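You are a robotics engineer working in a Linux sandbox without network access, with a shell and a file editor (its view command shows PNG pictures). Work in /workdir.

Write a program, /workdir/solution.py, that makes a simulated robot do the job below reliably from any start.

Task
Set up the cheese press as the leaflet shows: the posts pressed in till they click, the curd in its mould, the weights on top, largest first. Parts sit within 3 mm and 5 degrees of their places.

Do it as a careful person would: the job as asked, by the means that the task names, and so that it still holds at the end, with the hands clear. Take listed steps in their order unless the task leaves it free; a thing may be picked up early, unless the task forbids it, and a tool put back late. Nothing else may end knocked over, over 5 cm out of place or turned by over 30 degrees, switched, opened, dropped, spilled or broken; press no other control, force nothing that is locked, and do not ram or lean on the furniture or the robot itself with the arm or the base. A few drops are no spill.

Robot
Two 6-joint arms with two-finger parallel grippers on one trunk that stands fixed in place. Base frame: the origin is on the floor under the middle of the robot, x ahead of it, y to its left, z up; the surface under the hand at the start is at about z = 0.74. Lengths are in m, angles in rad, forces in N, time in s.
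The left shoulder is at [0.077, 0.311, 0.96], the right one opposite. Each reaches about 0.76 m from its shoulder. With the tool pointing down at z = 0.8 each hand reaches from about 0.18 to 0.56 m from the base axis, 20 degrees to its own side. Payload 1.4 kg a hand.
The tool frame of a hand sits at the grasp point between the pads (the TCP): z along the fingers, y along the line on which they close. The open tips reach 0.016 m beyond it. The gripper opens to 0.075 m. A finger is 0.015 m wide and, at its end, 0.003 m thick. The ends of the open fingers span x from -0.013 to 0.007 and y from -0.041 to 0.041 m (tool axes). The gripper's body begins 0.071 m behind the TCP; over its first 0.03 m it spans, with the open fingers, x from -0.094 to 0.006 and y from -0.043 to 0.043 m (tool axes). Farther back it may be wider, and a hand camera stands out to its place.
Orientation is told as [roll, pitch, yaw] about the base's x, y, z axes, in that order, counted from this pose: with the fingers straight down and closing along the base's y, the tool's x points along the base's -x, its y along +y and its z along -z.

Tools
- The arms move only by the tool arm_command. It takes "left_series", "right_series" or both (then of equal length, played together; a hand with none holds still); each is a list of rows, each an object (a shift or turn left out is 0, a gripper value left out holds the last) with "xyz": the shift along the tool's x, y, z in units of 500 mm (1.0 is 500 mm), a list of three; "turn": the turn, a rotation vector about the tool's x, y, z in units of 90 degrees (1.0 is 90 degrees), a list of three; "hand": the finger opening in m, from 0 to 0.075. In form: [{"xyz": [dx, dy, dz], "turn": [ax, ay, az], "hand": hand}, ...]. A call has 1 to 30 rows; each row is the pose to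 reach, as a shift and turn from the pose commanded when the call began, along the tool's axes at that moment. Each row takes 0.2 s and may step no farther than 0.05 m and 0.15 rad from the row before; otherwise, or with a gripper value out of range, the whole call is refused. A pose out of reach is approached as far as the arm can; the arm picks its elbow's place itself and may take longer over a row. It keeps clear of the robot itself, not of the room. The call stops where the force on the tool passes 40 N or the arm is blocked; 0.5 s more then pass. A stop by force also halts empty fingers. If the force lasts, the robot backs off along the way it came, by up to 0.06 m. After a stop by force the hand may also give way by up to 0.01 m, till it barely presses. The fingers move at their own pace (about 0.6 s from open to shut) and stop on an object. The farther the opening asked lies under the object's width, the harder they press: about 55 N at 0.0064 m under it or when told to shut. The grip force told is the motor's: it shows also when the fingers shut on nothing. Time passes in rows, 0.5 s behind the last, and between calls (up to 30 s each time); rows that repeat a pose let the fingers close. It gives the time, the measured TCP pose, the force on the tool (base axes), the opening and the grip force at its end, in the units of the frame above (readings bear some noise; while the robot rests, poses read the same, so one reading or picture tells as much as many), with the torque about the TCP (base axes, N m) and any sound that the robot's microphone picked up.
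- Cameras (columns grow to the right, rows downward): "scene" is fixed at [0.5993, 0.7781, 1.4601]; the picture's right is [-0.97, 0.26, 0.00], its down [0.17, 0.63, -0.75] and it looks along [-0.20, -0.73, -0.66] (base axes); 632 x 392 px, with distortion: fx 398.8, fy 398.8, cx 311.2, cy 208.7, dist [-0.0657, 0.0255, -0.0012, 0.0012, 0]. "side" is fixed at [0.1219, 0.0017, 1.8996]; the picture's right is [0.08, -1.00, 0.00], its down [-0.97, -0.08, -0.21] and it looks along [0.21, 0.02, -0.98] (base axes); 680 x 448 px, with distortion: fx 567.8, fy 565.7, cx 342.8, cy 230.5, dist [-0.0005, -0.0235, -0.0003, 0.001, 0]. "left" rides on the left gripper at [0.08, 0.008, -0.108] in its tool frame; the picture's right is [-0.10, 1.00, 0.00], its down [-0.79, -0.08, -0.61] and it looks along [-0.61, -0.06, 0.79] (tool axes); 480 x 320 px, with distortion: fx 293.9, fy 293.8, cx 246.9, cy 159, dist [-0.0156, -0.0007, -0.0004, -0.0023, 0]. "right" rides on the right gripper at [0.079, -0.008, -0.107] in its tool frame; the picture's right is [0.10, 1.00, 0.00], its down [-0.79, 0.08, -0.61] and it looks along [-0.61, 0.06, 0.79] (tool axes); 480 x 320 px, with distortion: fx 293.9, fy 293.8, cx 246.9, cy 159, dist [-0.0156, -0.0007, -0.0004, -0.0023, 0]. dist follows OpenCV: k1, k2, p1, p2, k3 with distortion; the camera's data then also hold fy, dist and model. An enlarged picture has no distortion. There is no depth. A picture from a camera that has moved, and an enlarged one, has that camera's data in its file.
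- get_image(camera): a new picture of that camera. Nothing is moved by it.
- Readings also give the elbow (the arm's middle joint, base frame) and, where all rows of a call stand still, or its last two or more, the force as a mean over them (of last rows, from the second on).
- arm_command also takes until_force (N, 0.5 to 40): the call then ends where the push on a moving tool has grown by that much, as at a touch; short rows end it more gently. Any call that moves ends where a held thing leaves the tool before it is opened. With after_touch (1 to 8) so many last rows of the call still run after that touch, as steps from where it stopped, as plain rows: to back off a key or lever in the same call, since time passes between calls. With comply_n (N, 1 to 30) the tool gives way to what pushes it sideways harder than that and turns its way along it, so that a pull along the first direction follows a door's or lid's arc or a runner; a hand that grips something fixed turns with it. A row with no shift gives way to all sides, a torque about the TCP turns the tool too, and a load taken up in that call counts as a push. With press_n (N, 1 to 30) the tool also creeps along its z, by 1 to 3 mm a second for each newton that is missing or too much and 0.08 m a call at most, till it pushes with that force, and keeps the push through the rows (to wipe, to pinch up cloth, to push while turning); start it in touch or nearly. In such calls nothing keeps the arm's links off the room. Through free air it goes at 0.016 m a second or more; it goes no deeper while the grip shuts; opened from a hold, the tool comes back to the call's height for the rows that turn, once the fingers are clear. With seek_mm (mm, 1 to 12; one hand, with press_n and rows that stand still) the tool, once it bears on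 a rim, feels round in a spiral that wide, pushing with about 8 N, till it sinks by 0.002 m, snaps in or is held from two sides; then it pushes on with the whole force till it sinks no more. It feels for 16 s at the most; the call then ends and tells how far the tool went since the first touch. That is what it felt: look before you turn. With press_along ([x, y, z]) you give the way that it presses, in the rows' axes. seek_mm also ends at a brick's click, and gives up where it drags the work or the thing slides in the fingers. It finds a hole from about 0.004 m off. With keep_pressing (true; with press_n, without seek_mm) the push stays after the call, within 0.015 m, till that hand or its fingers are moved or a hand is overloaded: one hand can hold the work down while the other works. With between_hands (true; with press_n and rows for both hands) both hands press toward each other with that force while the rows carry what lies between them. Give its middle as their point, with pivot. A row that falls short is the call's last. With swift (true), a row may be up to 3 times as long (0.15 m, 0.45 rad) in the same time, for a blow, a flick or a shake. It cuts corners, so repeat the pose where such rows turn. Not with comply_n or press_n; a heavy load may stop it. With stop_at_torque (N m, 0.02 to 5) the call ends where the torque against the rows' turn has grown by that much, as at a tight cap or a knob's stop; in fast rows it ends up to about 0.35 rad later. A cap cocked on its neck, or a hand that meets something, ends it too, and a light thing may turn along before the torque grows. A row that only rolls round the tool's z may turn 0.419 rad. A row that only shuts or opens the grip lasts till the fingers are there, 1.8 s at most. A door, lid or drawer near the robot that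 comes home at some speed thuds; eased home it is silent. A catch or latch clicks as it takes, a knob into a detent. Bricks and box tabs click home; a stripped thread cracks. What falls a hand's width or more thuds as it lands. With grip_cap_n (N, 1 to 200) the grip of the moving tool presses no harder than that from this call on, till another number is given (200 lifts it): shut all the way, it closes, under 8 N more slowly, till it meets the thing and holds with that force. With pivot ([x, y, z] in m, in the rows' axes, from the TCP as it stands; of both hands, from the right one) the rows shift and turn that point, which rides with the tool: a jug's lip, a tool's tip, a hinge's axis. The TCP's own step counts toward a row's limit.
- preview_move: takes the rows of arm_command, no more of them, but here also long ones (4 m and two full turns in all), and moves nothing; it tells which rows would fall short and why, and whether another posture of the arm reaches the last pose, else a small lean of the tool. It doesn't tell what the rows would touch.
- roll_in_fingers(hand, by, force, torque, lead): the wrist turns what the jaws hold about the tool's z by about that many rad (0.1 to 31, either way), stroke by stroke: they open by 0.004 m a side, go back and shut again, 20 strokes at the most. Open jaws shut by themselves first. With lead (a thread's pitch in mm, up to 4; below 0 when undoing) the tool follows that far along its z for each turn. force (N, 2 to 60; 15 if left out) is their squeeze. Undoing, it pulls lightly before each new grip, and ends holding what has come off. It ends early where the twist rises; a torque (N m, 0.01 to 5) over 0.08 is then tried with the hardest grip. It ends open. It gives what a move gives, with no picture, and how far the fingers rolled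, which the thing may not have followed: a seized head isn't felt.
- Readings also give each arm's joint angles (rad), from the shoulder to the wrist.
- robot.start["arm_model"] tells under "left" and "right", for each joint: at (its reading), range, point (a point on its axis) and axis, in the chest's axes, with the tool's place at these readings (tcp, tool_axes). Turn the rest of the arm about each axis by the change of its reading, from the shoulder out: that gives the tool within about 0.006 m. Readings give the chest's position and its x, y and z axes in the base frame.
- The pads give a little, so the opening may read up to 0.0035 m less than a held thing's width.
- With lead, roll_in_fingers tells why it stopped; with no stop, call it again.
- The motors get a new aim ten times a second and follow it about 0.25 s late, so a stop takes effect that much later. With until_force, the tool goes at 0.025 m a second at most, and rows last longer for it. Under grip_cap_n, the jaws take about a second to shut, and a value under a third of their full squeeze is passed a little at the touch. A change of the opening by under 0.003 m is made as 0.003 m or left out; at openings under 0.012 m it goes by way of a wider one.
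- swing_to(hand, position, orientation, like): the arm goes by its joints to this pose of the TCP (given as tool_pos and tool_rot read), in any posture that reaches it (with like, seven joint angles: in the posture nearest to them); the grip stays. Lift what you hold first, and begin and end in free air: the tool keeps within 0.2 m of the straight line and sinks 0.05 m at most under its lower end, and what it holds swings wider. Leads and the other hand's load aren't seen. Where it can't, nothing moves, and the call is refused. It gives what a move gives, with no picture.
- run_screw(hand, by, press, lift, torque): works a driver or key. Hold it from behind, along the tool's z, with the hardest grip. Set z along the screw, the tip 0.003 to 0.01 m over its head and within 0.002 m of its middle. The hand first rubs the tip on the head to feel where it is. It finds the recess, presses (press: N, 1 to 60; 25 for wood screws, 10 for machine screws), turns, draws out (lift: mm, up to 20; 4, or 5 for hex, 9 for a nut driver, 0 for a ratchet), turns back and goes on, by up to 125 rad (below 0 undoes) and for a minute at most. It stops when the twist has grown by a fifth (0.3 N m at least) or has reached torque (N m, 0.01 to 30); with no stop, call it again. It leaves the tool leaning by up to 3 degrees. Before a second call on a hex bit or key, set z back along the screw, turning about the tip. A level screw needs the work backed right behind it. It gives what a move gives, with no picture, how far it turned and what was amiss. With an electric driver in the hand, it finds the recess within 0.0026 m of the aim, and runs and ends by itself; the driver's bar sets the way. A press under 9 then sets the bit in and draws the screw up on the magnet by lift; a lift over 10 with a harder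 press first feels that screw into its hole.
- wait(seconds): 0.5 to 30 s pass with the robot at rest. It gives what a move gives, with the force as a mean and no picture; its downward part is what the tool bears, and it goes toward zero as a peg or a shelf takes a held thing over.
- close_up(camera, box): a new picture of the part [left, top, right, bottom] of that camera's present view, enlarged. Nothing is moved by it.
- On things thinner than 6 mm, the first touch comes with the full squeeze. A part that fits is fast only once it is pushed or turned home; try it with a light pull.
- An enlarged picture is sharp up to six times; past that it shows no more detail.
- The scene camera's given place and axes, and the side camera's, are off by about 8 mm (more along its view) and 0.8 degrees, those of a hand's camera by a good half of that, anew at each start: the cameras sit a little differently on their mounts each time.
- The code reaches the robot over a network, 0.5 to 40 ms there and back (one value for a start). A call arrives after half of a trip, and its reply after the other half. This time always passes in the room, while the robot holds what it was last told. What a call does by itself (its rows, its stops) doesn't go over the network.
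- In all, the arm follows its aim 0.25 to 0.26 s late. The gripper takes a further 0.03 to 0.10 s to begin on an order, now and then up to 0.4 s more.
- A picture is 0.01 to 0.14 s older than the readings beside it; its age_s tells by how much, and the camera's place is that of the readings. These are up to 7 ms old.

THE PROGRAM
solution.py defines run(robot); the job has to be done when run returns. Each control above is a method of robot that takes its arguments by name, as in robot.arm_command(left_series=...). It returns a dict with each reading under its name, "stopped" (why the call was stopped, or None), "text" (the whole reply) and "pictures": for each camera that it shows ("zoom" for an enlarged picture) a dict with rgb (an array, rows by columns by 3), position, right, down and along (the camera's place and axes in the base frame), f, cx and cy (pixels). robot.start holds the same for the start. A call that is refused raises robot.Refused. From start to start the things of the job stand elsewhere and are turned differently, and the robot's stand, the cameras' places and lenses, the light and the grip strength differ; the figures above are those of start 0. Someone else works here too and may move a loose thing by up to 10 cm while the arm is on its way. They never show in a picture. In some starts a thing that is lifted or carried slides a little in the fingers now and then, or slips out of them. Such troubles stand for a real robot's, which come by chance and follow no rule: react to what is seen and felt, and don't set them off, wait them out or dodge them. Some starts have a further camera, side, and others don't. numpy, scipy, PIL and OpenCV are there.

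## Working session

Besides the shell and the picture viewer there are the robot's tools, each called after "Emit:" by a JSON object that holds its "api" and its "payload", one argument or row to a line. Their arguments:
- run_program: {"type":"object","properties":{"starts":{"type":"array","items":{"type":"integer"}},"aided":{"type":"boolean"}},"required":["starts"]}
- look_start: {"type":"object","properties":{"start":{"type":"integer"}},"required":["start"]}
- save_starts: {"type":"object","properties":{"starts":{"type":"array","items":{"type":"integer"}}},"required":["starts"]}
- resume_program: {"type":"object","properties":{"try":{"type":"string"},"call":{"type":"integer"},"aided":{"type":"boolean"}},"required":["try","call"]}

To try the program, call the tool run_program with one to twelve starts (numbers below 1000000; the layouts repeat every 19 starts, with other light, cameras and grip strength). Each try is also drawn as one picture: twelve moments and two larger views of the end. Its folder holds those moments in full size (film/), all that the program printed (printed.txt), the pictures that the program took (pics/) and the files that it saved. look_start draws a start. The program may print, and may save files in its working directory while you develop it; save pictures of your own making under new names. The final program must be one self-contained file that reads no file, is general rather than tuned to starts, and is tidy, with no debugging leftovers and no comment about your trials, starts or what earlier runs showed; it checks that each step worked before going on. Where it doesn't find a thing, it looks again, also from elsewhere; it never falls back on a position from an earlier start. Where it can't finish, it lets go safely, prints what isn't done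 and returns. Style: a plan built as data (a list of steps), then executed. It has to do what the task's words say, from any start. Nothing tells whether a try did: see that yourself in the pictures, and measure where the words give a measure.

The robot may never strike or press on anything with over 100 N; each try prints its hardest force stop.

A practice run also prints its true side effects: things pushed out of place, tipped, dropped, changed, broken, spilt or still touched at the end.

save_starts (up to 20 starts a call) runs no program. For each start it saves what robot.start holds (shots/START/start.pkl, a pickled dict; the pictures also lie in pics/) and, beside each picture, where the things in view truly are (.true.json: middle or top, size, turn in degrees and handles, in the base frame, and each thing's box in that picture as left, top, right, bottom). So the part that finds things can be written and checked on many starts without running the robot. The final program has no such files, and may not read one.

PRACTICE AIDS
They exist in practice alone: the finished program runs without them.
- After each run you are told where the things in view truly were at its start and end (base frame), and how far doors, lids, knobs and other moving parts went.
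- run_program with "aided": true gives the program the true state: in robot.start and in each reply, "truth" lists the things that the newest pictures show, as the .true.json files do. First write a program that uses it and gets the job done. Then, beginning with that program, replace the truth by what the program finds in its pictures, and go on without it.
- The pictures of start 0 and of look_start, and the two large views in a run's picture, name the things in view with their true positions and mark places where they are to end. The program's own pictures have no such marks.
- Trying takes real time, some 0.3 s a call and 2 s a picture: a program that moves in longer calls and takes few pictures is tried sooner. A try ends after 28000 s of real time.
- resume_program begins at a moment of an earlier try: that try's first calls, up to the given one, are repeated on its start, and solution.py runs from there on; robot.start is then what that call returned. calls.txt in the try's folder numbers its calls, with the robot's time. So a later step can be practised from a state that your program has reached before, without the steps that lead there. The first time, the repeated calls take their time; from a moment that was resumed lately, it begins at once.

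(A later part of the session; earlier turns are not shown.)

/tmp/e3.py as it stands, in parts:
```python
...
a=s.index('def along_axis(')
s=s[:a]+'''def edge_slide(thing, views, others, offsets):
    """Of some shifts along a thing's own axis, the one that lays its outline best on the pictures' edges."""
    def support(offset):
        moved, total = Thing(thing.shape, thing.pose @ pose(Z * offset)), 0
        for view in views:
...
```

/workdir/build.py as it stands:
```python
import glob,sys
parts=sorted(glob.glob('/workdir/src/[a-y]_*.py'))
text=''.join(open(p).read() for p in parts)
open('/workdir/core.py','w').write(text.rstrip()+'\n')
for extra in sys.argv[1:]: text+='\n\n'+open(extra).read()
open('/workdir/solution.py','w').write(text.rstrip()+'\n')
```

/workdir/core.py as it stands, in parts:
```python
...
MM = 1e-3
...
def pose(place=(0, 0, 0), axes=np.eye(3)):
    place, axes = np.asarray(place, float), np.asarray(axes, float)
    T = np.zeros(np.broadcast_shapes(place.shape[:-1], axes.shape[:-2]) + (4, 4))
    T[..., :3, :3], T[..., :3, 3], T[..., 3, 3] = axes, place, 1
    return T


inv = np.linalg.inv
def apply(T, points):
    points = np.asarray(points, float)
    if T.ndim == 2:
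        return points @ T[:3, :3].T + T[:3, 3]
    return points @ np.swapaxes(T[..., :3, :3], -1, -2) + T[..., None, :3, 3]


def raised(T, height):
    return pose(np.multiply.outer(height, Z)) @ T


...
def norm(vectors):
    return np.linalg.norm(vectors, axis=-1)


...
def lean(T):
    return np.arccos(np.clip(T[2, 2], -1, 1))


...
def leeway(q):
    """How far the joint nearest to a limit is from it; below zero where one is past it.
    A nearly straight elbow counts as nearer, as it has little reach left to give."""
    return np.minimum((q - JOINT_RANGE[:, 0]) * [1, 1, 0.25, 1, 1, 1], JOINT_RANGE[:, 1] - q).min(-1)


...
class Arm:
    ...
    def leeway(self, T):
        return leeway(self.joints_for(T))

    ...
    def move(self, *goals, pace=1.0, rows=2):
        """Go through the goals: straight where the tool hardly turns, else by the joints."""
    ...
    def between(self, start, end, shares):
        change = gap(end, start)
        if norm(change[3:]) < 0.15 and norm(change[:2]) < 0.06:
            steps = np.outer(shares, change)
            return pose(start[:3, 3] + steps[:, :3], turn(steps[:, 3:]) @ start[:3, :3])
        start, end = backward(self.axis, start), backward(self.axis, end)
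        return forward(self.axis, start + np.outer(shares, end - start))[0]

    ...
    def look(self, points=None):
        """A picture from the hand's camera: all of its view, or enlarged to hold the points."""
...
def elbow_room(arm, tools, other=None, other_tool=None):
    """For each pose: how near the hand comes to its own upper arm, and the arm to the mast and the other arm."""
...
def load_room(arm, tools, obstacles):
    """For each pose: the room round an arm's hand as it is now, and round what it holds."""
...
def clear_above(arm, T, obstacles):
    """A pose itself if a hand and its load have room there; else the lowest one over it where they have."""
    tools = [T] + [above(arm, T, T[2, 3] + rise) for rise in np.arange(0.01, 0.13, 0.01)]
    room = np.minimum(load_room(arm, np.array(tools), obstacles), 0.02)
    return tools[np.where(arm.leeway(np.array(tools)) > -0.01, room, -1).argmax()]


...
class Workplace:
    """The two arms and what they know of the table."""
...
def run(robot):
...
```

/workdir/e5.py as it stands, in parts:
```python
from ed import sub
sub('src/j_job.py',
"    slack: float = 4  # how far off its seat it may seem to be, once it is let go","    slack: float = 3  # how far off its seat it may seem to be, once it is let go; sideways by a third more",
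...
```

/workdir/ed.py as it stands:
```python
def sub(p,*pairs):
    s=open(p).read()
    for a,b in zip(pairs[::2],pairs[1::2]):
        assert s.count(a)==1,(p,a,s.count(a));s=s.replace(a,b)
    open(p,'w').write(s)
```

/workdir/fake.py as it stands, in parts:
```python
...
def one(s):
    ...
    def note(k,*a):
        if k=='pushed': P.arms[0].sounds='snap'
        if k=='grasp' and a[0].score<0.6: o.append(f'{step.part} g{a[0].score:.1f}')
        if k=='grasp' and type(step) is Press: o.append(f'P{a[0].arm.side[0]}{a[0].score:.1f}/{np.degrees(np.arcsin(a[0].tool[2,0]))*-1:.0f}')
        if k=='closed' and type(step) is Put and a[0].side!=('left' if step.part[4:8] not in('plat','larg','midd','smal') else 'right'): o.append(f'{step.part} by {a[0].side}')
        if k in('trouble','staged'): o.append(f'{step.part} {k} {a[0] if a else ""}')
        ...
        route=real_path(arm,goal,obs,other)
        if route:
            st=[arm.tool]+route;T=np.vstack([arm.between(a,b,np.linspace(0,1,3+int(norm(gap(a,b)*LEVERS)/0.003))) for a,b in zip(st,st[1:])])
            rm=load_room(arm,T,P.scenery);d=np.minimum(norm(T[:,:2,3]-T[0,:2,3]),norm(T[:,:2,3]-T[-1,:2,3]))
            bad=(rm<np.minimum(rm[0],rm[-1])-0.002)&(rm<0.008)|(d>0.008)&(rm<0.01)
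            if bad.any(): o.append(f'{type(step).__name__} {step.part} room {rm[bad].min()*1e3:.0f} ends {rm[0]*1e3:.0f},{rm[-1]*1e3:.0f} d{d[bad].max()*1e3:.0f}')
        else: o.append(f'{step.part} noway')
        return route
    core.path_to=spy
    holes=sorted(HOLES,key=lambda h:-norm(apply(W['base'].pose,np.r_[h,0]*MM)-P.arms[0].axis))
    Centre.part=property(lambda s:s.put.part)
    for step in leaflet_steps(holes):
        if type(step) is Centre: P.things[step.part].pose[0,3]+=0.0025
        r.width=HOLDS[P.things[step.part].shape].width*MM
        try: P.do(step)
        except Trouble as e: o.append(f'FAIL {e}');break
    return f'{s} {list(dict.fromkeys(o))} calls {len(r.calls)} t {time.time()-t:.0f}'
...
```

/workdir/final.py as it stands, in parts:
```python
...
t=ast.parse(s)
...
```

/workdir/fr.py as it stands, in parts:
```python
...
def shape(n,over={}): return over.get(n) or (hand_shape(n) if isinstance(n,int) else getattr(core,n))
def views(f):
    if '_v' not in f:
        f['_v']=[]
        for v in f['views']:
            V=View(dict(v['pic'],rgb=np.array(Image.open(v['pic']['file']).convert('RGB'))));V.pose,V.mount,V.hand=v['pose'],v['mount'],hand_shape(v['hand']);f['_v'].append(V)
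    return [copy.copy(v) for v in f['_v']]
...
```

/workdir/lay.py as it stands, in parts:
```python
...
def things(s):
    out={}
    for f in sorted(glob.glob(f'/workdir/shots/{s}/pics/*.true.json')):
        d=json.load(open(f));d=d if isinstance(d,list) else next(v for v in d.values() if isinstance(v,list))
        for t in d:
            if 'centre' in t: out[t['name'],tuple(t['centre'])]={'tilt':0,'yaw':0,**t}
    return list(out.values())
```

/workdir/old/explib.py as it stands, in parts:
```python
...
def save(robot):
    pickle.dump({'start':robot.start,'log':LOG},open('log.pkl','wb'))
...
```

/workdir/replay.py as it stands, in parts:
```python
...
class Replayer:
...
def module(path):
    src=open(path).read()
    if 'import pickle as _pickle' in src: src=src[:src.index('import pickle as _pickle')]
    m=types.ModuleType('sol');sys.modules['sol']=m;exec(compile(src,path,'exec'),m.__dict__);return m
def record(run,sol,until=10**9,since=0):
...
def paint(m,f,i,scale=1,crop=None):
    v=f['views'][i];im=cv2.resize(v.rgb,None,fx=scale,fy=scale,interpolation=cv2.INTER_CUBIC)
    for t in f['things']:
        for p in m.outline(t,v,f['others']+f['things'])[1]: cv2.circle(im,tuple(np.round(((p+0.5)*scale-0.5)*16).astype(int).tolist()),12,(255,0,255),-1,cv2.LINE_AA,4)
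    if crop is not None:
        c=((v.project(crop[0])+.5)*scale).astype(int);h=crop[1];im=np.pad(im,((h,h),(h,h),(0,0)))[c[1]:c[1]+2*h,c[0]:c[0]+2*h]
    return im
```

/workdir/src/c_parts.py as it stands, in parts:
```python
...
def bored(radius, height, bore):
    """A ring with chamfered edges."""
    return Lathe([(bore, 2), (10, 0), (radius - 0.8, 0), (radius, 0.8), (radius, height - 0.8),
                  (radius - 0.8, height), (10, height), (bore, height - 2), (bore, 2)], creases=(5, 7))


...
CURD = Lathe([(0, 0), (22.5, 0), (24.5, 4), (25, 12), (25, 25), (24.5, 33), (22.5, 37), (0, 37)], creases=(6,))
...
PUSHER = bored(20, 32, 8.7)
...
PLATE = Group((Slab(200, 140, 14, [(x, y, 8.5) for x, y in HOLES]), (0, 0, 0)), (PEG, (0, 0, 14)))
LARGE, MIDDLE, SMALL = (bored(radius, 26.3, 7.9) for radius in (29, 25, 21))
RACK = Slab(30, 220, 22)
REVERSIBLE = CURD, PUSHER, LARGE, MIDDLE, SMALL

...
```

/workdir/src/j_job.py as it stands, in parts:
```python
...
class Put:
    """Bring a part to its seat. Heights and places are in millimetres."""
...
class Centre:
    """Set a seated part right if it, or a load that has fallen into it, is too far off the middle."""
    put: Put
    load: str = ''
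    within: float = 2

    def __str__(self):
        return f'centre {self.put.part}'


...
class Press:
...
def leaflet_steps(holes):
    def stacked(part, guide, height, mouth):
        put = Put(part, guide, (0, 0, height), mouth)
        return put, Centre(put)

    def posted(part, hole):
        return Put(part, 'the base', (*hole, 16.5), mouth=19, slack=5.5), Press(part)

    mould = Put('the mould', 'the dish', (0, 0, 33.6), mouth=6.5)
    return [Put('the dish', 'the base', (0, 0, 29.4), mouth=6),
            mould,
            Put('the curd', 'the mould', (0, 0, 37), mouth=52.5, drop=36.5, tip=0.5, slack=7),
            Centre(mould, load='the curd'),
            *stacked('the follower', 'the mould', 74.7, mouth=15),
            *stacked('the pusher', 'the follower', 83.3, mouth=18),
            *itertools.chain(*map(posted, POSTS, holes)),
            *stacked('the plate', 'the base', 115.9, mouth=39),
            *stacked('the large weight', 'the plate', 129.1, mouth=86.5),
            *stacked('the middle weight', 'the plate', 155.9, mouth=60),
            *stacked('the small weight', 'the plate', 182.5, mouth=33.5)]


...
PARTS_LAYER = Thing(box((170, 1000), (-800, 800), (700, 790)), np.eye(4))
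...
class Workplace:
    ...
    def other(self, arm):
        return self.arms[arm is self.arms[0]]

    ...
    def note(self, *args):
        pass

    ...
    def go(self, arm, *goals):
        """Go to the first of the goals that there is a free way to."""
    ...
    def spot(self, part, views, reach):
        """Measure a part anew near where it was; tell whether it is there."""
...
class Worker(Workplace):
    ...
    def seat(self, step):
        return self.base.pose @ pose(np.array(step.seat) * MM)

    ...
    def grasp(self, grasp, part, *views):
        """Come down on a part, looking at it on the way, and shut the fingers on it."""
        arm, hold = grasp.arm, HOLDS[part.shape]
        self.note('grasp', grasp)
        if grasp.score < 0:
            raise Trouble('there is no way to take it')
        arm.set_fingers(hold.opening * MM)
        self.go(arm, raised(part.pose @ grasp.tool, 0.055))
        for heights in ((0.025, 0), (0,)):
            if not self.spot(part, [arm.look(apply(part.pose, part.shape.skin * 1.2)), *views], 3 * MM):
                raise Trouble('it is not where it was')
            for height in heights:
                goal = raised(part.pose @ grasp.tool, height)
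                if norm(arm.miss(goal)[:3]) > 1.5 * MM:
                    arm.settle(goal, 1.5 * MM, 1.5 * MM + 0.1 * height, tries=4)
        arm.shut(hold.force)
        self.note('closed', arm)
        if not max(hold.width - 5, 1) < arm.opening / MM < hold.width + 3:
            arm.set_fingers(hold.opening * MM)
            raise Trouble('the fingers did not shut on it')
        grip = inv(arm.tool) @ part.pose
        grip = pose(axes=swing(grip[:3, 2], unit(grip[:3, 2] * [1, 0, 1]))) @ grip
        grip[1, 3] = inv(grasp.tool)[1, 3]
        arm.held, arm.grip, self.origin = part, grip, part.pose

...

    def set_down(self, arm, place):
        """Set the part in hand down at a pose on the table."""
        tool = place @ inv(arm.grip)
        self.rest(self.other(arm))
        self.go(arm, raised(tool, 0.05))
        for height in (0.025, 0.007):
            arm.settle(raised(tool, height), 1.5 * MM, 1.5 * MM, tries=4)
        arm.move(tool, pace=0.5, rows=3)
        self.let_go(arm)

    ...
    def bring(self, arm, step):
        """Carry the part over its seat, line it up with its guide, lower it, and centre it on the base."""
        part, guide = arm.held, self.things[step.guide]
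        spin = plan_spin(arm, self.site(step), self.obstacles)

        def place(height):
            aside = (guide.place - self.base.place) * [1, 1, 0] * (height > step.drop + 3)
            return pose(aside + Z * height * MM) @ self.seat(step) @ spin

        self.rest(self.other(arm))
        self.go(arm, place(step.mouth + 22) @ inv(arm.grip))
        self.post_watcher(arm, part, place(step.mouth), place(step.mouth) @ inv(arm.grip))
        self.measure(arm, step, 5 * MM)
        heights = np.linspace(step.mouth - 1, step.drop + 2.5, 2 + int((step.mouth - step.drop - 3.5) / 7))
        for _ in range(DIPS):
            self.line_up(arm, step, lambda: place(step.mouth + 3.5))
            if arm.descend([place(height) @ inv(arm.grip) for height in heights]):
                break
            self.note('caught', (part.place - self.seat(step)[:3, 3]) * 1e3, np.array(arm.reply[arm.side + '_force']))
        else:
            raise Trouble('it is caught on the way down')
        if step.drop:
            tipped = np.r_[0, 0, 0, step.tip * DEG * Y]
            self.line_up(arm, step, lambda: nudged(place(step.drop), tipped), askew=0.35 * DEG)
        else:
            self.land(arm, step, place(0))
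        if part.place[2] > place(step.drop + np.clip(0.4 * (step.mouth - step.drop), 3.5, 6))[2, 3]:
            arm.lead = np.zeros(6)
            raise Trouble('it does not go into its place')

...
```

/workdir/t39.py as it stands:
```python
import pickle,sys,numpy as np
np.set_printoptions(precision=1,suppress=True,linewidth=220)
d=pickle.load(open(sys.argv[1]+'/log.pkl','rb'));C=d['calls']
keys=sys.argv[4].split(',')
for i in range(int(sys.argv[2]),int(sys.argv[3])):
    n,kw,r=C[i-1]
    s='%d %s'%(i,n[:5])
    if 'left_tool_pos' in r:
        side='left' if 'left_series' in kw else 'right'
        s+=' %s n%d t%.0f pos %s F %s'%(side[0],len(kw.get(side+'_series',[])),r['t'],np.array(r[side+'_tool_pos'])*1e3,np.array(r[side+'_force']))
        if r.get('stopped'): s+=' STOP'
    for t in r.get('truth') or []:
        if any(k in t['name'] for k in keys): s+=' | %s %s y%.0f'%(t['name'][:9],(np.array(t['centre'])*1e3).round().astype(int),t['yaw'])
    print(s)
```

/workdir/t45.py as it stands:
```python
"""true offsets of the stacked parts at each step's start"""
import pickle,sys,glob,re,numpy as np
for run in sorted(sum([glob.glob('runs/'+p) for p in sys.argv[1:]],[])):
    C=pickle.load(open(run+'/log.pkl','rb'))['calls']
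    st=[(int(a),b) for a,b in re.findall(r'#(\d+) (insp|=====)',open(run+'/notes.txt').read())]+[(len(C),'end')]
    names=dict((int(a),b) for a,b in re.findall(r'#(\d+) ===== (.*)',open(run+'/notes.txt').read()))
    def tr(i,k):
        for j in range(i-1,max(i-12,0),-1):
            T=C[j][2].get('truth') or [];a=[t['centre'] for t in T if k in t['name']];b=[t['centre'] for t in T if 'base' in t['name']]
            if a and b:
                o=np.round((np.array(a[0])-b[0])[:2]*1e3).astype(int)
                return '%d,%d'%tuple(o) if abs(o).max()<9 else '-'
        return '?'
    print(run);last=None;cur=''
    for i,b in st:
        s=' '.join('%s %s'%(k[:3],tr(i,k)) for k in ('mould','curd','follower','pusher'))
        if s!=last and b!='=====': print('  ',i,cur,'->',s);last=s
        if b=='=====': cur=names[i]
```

```bash
cd /workdir; awk '/===== Put the large/,/closed/' runs/036_start208/notes.txt | cut -c1-200; python t39.py runs/036_start208 690 750 'large' | grep close | cut -c1-100 | uniq -f1; echo; awk '/===== Centre the large/,/===== Put/' runs/036_start207/notes.txt | cut -c1-200; echo;  awk '/===== Put the large/,/===== Centre/' runs/036_start206/notes.txt | cut -c1-200 | head -12; echo; awk '/===== Press post 3/,/===== Put/' runs/036_start201/notes.txt | cut -c1-200
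```

```text
#674 ===== Put the large weight
#677 spot q 0.89 [ 1.4 -0.6  2.1] lean 14.8 z 749.2
#677 grasp right score 0.46 tilt 30 h 23
#680 spot q 0.92 [-0.8 -0.8 -0.7] lean 14.4 z 748.5
#684 spot q 0.57 [-0.1  0.1 -1.6] lean 14.6 z 746.9
#684 trouble it is not where it was
#689 base [-1.  -2.4 -0.   0.   0.  -5. ]
#692 spot q 0.91 [0.8 1.  0.6] lean 14.9 z 749.1
#692 grasp right score 0.46 tilt 30 h 23
#696 spot q 0.93 [-1.2 -1.  -0.7] lean 14.4 z 748.4
#699 spot q 0.44 [-0.7 -0.5  3. ] lean 10.2 z 751.1
#699 trouble it is not where it was
#704 base [-0.3 -2.  -0.   0.   0.  -2.4]
#707 spot q 0.91 [0.4 0.9 0.7] lean 14.8 z 749.1
#707 grasp right score 0.46 tilt 30 h 23
#710 spot q 0.93 [ 0.2 -1.1 -0.4] lean 14.4 z 748.6
#713 spot q 0.37 [-1.  -0.4  3. ] lean 10.0 z 751.4
#713 trouble it is not where it was
#718 base [ 0.6 -1.1 -0.   0.   0.   0.2]
#721 spot q 0.90 [0.5 1.3 0.4] lean 14.9 z 749.0
#721 grasp right score 0.46 tilt 30 h 23
#725 spot q 0.93 [-1.3 -1.1 -0.6] lean 14.4 z 748.3
#728 spot q 0.93 [ 1.   0.8 -1.7] lean 14.4 z 746.6
#729 closed 57.5 mm 58.2 N
692 close | large pre [ 305 -269  760] y-3
732 close | large pre [ 304 -270  813] y-3
736 close | large pre [465   8 988] y-18
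740 close | large pre [465  10 970] y-19

#932 ===== Centre the large weight
#933 grasp right score 0.98 tilt 20 h 24
#937 spot q 0.62 [-2.4 -2.2 -0.1] lean 0.0 z 869.0
#937 trouble it is not where it was
#941 base [-0.9 -0.1 -0.   0.   0.   8.2]
#945 insp 92/101 81/90 18/18 40/53 188/196 185/188 hand [ 0.5 -0.1  1.1] off [ 0.3  1.2 -0.2] lean 1.6
#945 ===== Put the middle weight

#631 ===== Put the large weight
#631 trouble the left arm finds no free way
#638 base [ 0.4 -1.1 -0.  -0.  -0.   3. ]
#641 spot q 0.87 [ 0.3 -0.8 -0.2] lean 2.4 z 749.4
#641 grasp right score 0.88 tilt 35 h 23
#644 spot q 0.83 [ 0.  -0.6 -1.5] lean 1.9 z 748.0
#647 spot q 0.89 [0.2 0.6 0.3] lean 0.2 z 748.3
#648 closed 56.8 mm 54.0 N
#654 meas 117/122 56/66 0/0 0/0 94/97 156/167 hand [-0.9 -1.7  0.5] off [ -1.4  -1.2 109.7] lean 0.7
#659 meas 113/120 57/67 0/0 0/0 94/102 145/155 hand [0.1 0.5 1. ] off [-0.1  1.6 91.9] lean 0.3
#677 meas 67/71 32/33 3/4 0/0 112/118 85/90 hand [ 0.   2.5 -1.2] off [-0.1  1.2  0.2] lean 0.7
#682 meas 58/70 29/33 3/5 0/0 116/124 87/93 hand [-0.6  0.2 -1.2] off [-0.8  0.3  0. ] lean 0.5

#746 ===== Press post 3
   #747 {'right hand out of reach, approached as far as the arm can': 'row 3 (row 3: the arm would meet the other arm; short by 0.011 m and 0.0 rad)'}
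#748 trouble the right arm finds no free way
#755 base [-0.6  0.9  0.   0.   0.  -0.8]
#756 grasp right score 0.78 tilt 45 h 68
#760 spot q 0.83 [ 0.6 -1.5 -0.7] lean 0.0 z 755.8
#765 spot q 0.76 [ 3.6  0.1 -0. ] lean 0.0 z 755.8
#769 closed 12.7 mm 50.3 N
#770 pushed 14 [ 4.5 -1.  -0.8]
#771 pushed 20 [ 6.3 -1.   0.2]
   #772 {'stopped': 'stopped in row 12 (right hand): the arm was blocked; the commanded pose is now the measured one', 'heard': 'snap'}
#773 pushed 26 [ 3.8  2.1 -3.1]
#775 ===== Put post 4
```

```bash
cd /workdir; cat > m11.py <<'E'
from replay import *
m,F,r=record('runs/036_start208','runs/036_start208/sol.py',until=729,since=690)
ims=[]
for c in (696,699,713,728):
    fs=[f for f in F if f['call']==c];f=max(fs,key=lambda f:f['q'][0]);print(c,[round(float(x['q'][0]),2) for x in fs],len(f['views']))
    ims.append(np.vstack([cv2.resize(paint(m,f,i),(360,240)) for i in range(2)]))
Image.fromarray(np.hstack(ims)).save('v/a.png')
E
OMP_NUM_THREADS=1 timeout 570 python m11.py 2>&1 | tail -6
```

```text
Trying to put the large weight in its place: it is not where it was.
Trying to put the large weight in its place: it is not where it was.
696 [0.85, 0.85, 0.81, 0.8, 0.4, 0.93] 2
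699 [0.26, 0.25, 0.29, 0.25, 0.25, 0.48, 0.33, 0.24, 0.28] 2
713 [0.25, 0.35, 0.3, 0.31, 0.27, 0.41, 0.33, 0.33, 0.29] 2
728 [0.77, 0.24, 0.83, 0.45, 0.25, 0.41, 0.93] 2
```

View /workdir/v/a.png

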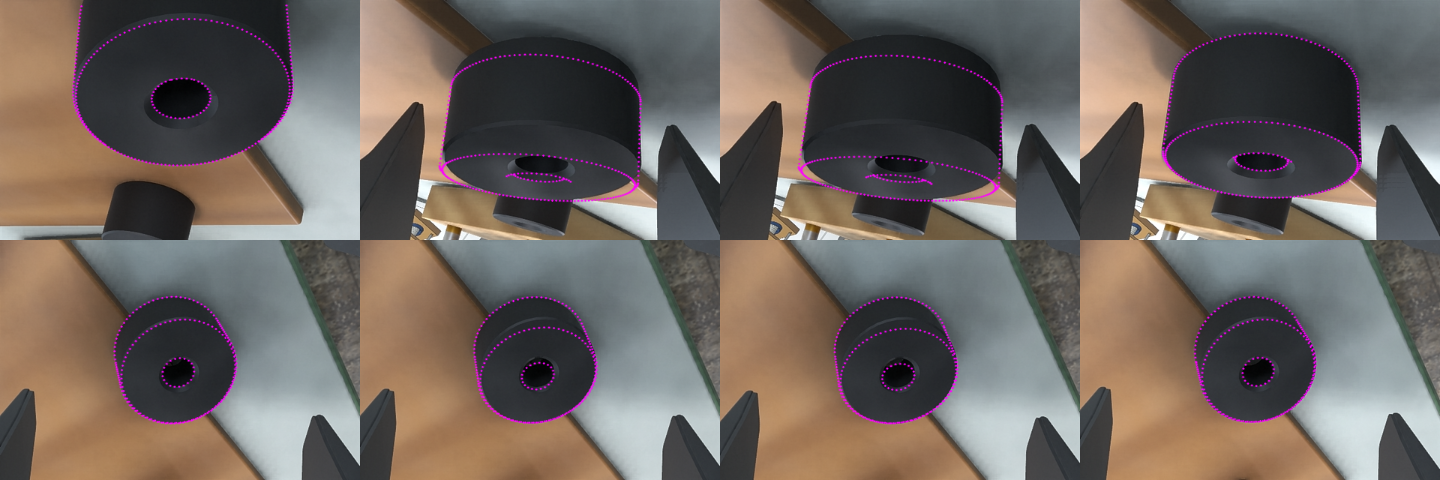

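```bash
cd /workdir; cat > m12.py <<'E'
from replay import *
m=module('runs/036_start208/sol.py');r=Replayer('runs/036_start208',730);old=m.Workplace.spot
np.set_printoptions(precision=1,suppress=True)
def spy(w,part,views,reach):
    if len(r.calls) in (684,699,713,728):
        for vs,re in ((views,5e-3),(views,6e-3),(views[:1],3e-3),(views[:1],6e-3)):
            p=part.pose.copy();q=[];w.note=lambda k,*a:q.append(a[0]);ok=old(w,part,vs,re)
            print(len(r.calls),len(vs),re,ok,'%.2f'%q[0],(part.pose-p)[:3,3]*1e3,'%.1f'%(m.lean(part.pose)/m.DEG));part.pose=p;del w.note
    return old(w,part,views,reach)
m.Workplace.spot=spy;m.print=lambda *a:None
try: m.run(r)
except Done: pass
E
OMP_NUM_THREADS=1 timeout 570 python m12.py 2>&1 | tail -16
```

```text
684 2 0.005 True 0.92 [-0.2 -0.1 -1.5] 14.4
684 2 0.006 True 0.93 [-0.2 -0.1 -1.5] 14.4
684 1 0.003 True 0.95 [ 0.   0.2 -1.7] 14.4
684 1 0.006 False 0.54 [0. 0. 0.] 14.4
699 2 0.005 False 0.34 [0. 0. 0.] 14.4
699 2 0.006 True 0.83 [ 0.5  0.6 -0.6] 14.6
699 1 0.003 True 0.73 [ 0.9  1.1 -0.7] 14.6
699 1 0.006 True 0.62 [ 0.5  0.4 -0.5] 14.7
713 2 0.005 False 0.54 [0. 0. 0.] 14.4
713 2 0.006 True 0.81 [ 0.1  0.5 -1. ] 14.6
713 1 0.003 True 0.71 [ 0.4  0.9 -1.1] 14.6
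713 1 0.006 True 0.84 [ 0.6  1.1 -1.2] 14.5
728 2 0.005 True 0.92 [ 1.   0.8 -1.7] 14.4
728 2 0.006 True 0.82 [ 0.7  0.5 -1.6] 14.5
728 1 0.003 False 0.60 [0. 0. 0.] 14.4
728 1 0.006 True 0.79 [ 0.8  0.7 -1.7] 14.5
```

```bash
cd /workdir; cat > e6.py <<'E'
from ed import sub
sub('src/c_parts.py',"LARGE, MIDDLE, SMALL = (bored(radius, 26.3, 7.9) for radius in (29, 25, 21))","WEIGHTS = LARGE, MIDDLE, SMALL = [bored(radius, 26.3, 7.9) for radius in (29, 25, 21)]",
"REVERSIBLE = CURD, PUSHER, LARGE, MIDDLE, SMALL","REVERSIBLE = CURD, PUSHER, *WEIGHTS")
sub('src/j_job.py',
'''    load: str = ''
    within: float = 2
''','''    within: float
    load: str = ''
''',
'''    def stacked(part, guide, height, mouth):
        put = Put(part, guide, (0, 0, height), mouth)
        return put, Centre(put)
''','''    def stacked(part, guide, height, mouth, within):
        put = Put(part, guide, (0, 0, height), mouth)
        return put, Centre(put, within)
''',
"Centre(mould, load='the curd')","Centre(mould, within=1.8, load='the curd')",
"74.7, mouth=15)","74.7, mouth=15, within=1.8)","83.3, mouth=18)","83.3, mouth=18, within=1.8)","115.9, mouth=39)","115.9, mouth=39, within=2)",
"129.1, mouth=86.5)","129.1, mouth=86.5, within=2.5)","155.9, mouth=60)","155.9, mouth=60, within=2.5)","182.5, mouth=33.5)","182.5, mouth=33.5, within=2.5)",
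'''            if not self.spot(part, [arm.look(apply(part.pose, part.shape.skin * 1.2)), *views], 3 * MM):
''','''            close = arm.look(apply(part.pose, part.shape.skin * 1.2))
            if not any(self.spot(part, [close, *views], reach) for reach in (3 * MM, 6 * MM)):
''',
'''        self.go(arm, place(step.mouth + 22) @ inv(arm.grip))
''','''        over = place(step.mouth + 22) @ inv(arm.grip)
        if part.shape in WEIGHTS:
            self.carry_low(arm, over)
        self.go(arm, over)
''',
'''    def set_down(self, arm, place):
''','''    def carry_low(self, arm, goal):
        """Carry a heavy part toward a higher goal for as far as it can stay low over the table."""
        start = clear_above(arm, arm.tool, self.obstacles + [PARTS_LAYER])
        tools = arm.between(start, raised(goal, min(start[2, 3] - goal[2, 3], 0)), np.linspace(0, 1, 21))
        free = np.all([load_room(arm, tools, self.obstacles) > 0.03, load_room(arm, tools, [PARTS_LAYER]) > 0.005,
                       elbow_room(arm, tools, self.other(arm)) > 0.02, arm.leeway(tools) > 0.03], axis=0)
        count = np.cumprod(free).sum()
        if count > 3:
            arm.move(start, tools[count - 2], pace=0.6)

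    def set_down(self, arm, place):
''')
sub('fake.py',"    core.path_to=spy\n","""    core.path_to=spy
    cl=P.carry_low
    def low(arm,goal):
        a=arm.tool;cl(arm,goal);b=arm.tool;o.append('low %.0f/%.0f z%.0f'%(norm((b-a)[:2,3])*1e3,norm((goal-a)[:2,3])*1e3,arm.held.place[2]*1e3))
    P.carry_low=low
""","        if k=='grasp' and type(step) is Press:","        if 0 and type(step) is Press:","P.things[step.part].pose[0,3]+=0.0025","P.things[step.part].pose[0,3]+=0.0019")
E
python e6.py; python build.py; OMP_NUM_THREADS=1 timeout 570 python fake.py 'range(19)' | cut -c1-250; python final.py | tail -1
```

```text
0 ['post 3 noway', 'low 0/268 z804', 'low 0/411 z803', 'low 25/181 z815'] calls 430 t 37
1 ['low 0/316 z802', 'low 0/398 z804', 'the middle weight noway', 'low 0/209 z804', 'the small weight noway'] calls 427 t 40
2 ['low 76/267 z816', 'low 36/384 z811', 'low 0/179 z804'] calls 441 t 28
3 ['the curd staged [420. 280. 750.]', 'post 3 noway', 'low 103/346 z819', 'low 166/364 z814', 'low 0/183 z804'] calls 489 t 34
4 ['post 2 noway', 'low 0/338 z804', 'low 237/420 z829', 'low 0/204 z804'] calls 428 t 36
5 ['low 80/274 z816', 'low 0/347 z800', 'low 20/196 z815'] calls 431 t 27
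6 ['the curd staged [400. 280. 750.]', 'low 97/280 z821', 'the middle weight g0.3', 'low 175/372 z839', 'low 0/197 z804'] calls 483 t 24
7 ['low 0/310 z804', 'low 0/399 z804', 'low 0/168 z802'] calls 425 t 33
8 ['the curd staged [400. 280. 750.]', 'low 76/267 z819', 'low 0/378 z804', 'low 19/193 z815'] calls 475 t 33
9 ['low 0/272 z803', 'low 0/374 z802', 'low 0/152 z801'] calls 428 t 38
10 ['low 0/293 z804', 'low 0/379 z804', 'low 61/204 z819'] calls 425 t 30
11 ['low 119/307 z825', 'the middle weight g0.5', 'low 0/436 z801', 'low 0/194 z804'] calls 438 t 29
12 ['post 3 noway', 'low 0/336 z804', 'low 248/447 z820', 'low 0/208 z804'] calls 425 t 37
13 ['low 0/341 z804', 'low 0/423 z804', 'low 0/180 z803'] calls 431 t 34
14 ['low 94/263 z819', 'low 0/355 z804', 'low 18/191 z816'] calls 433 t 40
15 ['low 126/278 z824', 'the middle weight staged [ 400. -280.  750.]', 'low 230/390 z825', 'low 62/203 z818'] calls 442 t 31
16 ['the curd staged [380. 300. 750.]', 'the pusher noway', 'low 0/283 z804', 'the large weight noway', 'low 0/394 z803', 'low 0/195 z804', 'the small weight noway'] calls 475 t 41
17 ['post 3 noway', 'low 148/297 z822', 'low 221/406 z820', 'low 28/203 z816'] calls 427 t 34
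18 ['the large weight g0.3', 'low 65/318 z814', 'low 209/394 z827', 'low 0/197 z804'] calls 427 t 30
long: [] lines 2197
```

```bash
cd /workdir; python t45.py 036_start202 036_start203 036_start205 036_start208 036_start209 036_start211 | awk '/^runs/{if(l)print l; print; l=""; next} /curd ->|the mould ->|pusher ->/{if ($0 !~ /cur -/) print; next} {l=$0} END{print l}' | cut -c1-100; grep -h -A40 "===== Put the curd" runs/036_start20[2389]/notes.txt | grep -m8 insp | cut -c1-160
```

```text
runs/036_start202
   249 Put the curd -> mou 0,0 cur 1,2 fol - pus -
   357 Put the pusher -> mou 0,0 cur 1,2 fol 0,0 pus -1,0
   811 Put the small weight -> mou 0,0 cur 0,2 fol 0,1 pus -1,0
runs/036_start203
   810 Put the middle weight -> mou 0,1 cur -1,1 fol 0,1 pus -1,1
runs/036_start205
   236 Put the curd -> mou 1,1 cur 3,2 fol - pus -
   269 Centre the mould -> mou 0,0 cur 1,1 fol - pus -
   360 Put the pusher -> mou -1,0 cur 0,1 fol 0,0 pus 0,0
   777 Put the middle weight -> mou -1,0 cur 0,0 fol 0,-1 pus 0,-1
runs/036_start208
   235 Put the curd -> mou 0,-2 cur 1,-3 fol - pus -
   267 Centre the mould -> mou 0,1 cur 1,0 fol - pus -
   371 Put the pusher -> mou 0,0 cur 2,-1 fol 1,0 pus 0,0
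   776 Put the large weight -> mou 0,0 cur 2,0 fol 1,1 pus 0,1
runs/036_start209
   216 Put the curd -> mou 0,-1 cur 1,0 fol - pus -
   292 Put the pusher -> mou 1,0 cur 1,1 fol 0,0 pus -1,-1
   663 Put the middle weight -> mou 1,0 cur 1,2 fol 0,1 pus -1,1
runs/036_start211
   211 Put the curd -> mou 1,-1 cur 2,-2 fol - pus -
   317 Put the pusher -> mou 1,-1 cur 2,-2 fol 1,0 pus 0,0
   434 Put post 2 -> mou 1,0 cur 2,-1 fol 1,1 pus 0,1
#249 insp 38/47 13/13 128/146 170/172 141/148 112/133 hand [-0.7 -0.7  0.8] off [ 0.5  1.4 -0.3] lean 1.8
#310 insp 71/79 35/43 111/130 168/171 140/144 111/124 hand [-1.  -0.4 -1.6] off [ 0.6  0.4 -0.3] lean 0.2
#258 insp 31/34 0/0 85/91 170/173 125/138 127/139 hand [ 0.8  0.6 -0.9] off [-0.3 -1.5 -3.8] lean 0.6
#287 insp 128/150 114/123 103/108 191/197 129/136 126/152 hand [ 1.2 -1.5 -1.6] off [-0.   0.1 -0.2] lean 0.3
#235 insp 28/32 0/0 92/92 171/172 131/147 126/132 hand [ 1.2  1.  -0.6] off [ 2.1 -2.6 -1.1] lean 2.5
#267 insp 116/149 109/118 95/97 188/201 147/158 132/151 hand [-0.2 -0.4 -0.3] off [-0.8  0.5 -0.3] lean 0.3
#322 insp 55/62 41/47 88/88 156/161 131/149 121/128 hand [-1.1 -2.  -0.6] off [0.4 0.4 0.1] lean 0.4
#216 insp 31/41 12/13 125/128 211/217 140/147 121/135 hand [-0.6  0.5 -0.7] off [-0.4 -0.1 -0. ] lean 2.8
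```

```bash
cd /workdir; cat > e7.py <<'E'
from ed import sub
sub('src/j_job.py',
'''        start = clear_above(arm, arm.tool, self.obstacles + [PARTS_LAYER])
        tools = arm.between(start, raised(goal, min(start[2, 3] - goal[2, 3], 0)), np.linspace(0, 1, 21))
        free = np.all([load_room(arm, tools, self.obstacles) > 0.03, load_room(arm, tools, [PARTS_LAYER]) > 0.005,
                       elbow_room(arm, tools, self.other(arm)) > 0.02, arm.leeway(tools) > 0.03], axis=0)
        count = np.cumprod(free).sum()
        if count > 3:
            arm.move(start, tools[count - 2], pace=0.6)
''','''        start = raised(clear_above(arm, arm.tool, self.obstacles + [PARTS_LAYER]), 0.008)
        tools = arm.between(start, raised(goal, start[2, 3] - goal[2, 3]), np.linspace(0, 1, 21))
        tools[:, 2, 3] = start[2, 3]
        free = np.all([load_room(arm, tools, self.obstacles) > 0.025, load_room(arm, tools, [PARTS_LAYER]) > 0.01,
                       elbow_room(arm, tools, self.other(arm)) > 0.015, arm.leeway(tools) > 0.02], axis=0)
        count = np.cumprod(free).sum()
        self.note('low', count, free)
        if count > 3 and goal[2, 3] > start[2, 3] + 0.06:
            arm.move(start, *tools[count - 2:0:-5][::-1], pace=0.7)
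''')
sub('fake.py',"a=arm.tool;cl(arm,goal)","""a=arm.tool
        st=raised(clear_above(arm, arm.tool, P.obstacles + [PARTS_LAYER]), 0.008);T=arm.between(st, raised(goal, st[2, 3] - goal[2, 3]), np.linspace(0, 1, 21));T[:,2,3]=st[2,3]
        F=np.array([load_room(arm, T, P.obstacles) > 0.025, load_room(arm, T, [PARTS_LAYER]) > 0.01,elbow_room(arm, T, P.other(arm)) > 0.015, arm.leeway(T) > 0.02]);k=F.all(0).argmin();o.append('%s%d'%('OPEL'[F[:,k].argmin()],k))
        cl(arm,goal)""","    for step in leaflet_steps(holes):\n","""    for step in leaflet_steps(holes):
        if len(sys.argv)>2 and 'weight' not in step.part:
            if type(step) is Put: t=P.things[step.part];t.pose=P.seat(step);P.seated.append(t)
            continue
""")
E
python e7.py; python build.py; OMP_NUM_THREADS=1 timeout 570 python fake.py 'range(19)' w | cut -c1-250; python final.py | tail -1
```

```text
long: [] lines 2198multiprocessing.pool.RemoteTraceback: 
"""
Traceback (most recent call last):
  File "/workdir/fake.py", line 71, in one
    return f'{s} {list(dict.fromkeys(o))} calls {len(r.calls)} t {time.time()-t:.0f}'
                                                                  ~~~~~~~~~~~^~
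TypeError: unsupported operand type(s) for -: 'float' and 'Thing'
"""

The above exception was the direct cause of the following exception:

Traceback (most recent call last):
  File "/workdir/fake.py", line 74, in <module>
    for l in P.imap(one,eval(sys.argv[1])): print(l,flush=True)
             ~~~~~~^^^^^^^^^^^^^^^^^^^^^^^
TypeError: unsupported operand type(s) for -: 'float' and 'Thing'
```

```bash
cd /workdir; python - <<'E'
from ed import sub
sub('fake.py',"t=P.things[step.part];t.pose=P.seat(step);P.seated.append(t)","u=P.things[step.part];u.pose=P.seat(step);P.seated.append(u)")
E
python build.py; OMP_NUM_THREADS=1 timeout 570 python fake.py 'range(19)' w | cut -c1-250; python final.py | tail -1
```

```text
0 ['O11', 'low 114/268 z821', 'O16', 'low 275/410 z849', 'O6', 'low 34/181 z821'] calls 90 t 4
1 ['O13', 'low 174/316 z890', 'low 209/397 z821', 'the middle weight noway', 'O8', 'low 60/209 z822', 'the small weight noway'] calls 90 t 4
2 ['O8', 'low 76/267 z822', 'O11', 'low 137/383 z832', 'O2', 'low 0/179 z804'] calls 91 t 4
3 ['O10', 'low 120/345 z828', 'O11', 'low 166/364 z822', 'O1', 'low 0/183 z804'] calls 90 t 4
4 ['O12', 'low 161/337 z823', 'O14', 'low 237/420 z831', 'O5', 'low 29/203 z823'] calls 91 t 3
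5 ['O8', 'low 80/274 z821', 'O12', 'low 171/347 z867', 'O5', 'low 30/196 z821'] calls 93 t 4
6 ['O9', 'low 96/279 z822', 'the middle weight g0.3', 'O11', 'low 173/372 z828', 'O4', 'low 21/197 z823'] calls 90 t 3
7 ['O12', 'low 137/310 z821', 'O14', 'low 232/398 z842', 'O0', 'low 0/167 z802'] calls 90 t 4
8 ['O9', 'low 89/267 z821', 'O13', 'low 201/377 z831', 'O4', 'low 19/193 z821'] calls 90 t 4
9 ['O10', 'low 101/272 z821', 'E0', 'low 0/373 z802', 'O1', 'low 0/152 z801'] calls 90 t 5
10 ['O12', 'low 143/293 z851', 'O0', 'low 0/378 z804', 'O8', 'low 61/203 z821'] calls 90 t 5
11 ['O10', 'low 118/307 z822', 'the middle weight g0.5', 'O16', 'low 283/436 z878', 'O3', 'low 0/193 z804'] calls 90 t 4
12 ['O13', 'low 178/336 z823', 'O14', 'low 248/447 z831', 'O8', 'low 59/207 z823'] calls 92 t 4
13 ['O14', 'low 182/340 z842', 'low 247/422 z842', 'O3', 'low 0/180 z803'] calls 89 t 3
14 ['O10', 'low 94/263 z822', 'O14', 'low 212/354 z821', 'O6', 'low 36/191 z822'] calls 92 t 5
15 ['O12', 'low 140/278 z821', 'the middle weight staged [ 400. -280.  750.]', 'O14', 'low 229/390 z822', 'O9', 'low 72/203 z821'] calls 107 t 5
16 ['O0', 'low 0/283 z804', 'the large weight noway', 'O14', 'low 240/393 z891', 'O4', 'low 20/195 z842', 'the small weight noway'] calls 92 t 4
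17 ['O12', 'low 148/296 z830', 'O14', 'low 242/406 z830', 'O6', 'low 38/203 z823'] calls 90 t 4
18 ['the large weight g0.3', 'O9', 'low 115/317 z831', 'O14', 'low 229/393 z823', 'O3', 'low 0/196 z804'] calls 90 t 4
long: [] lines 2198
```

```bash
cd /workdir; cp -r src old/src_037; python build.py devlog.py
```

```text
(no output)
```

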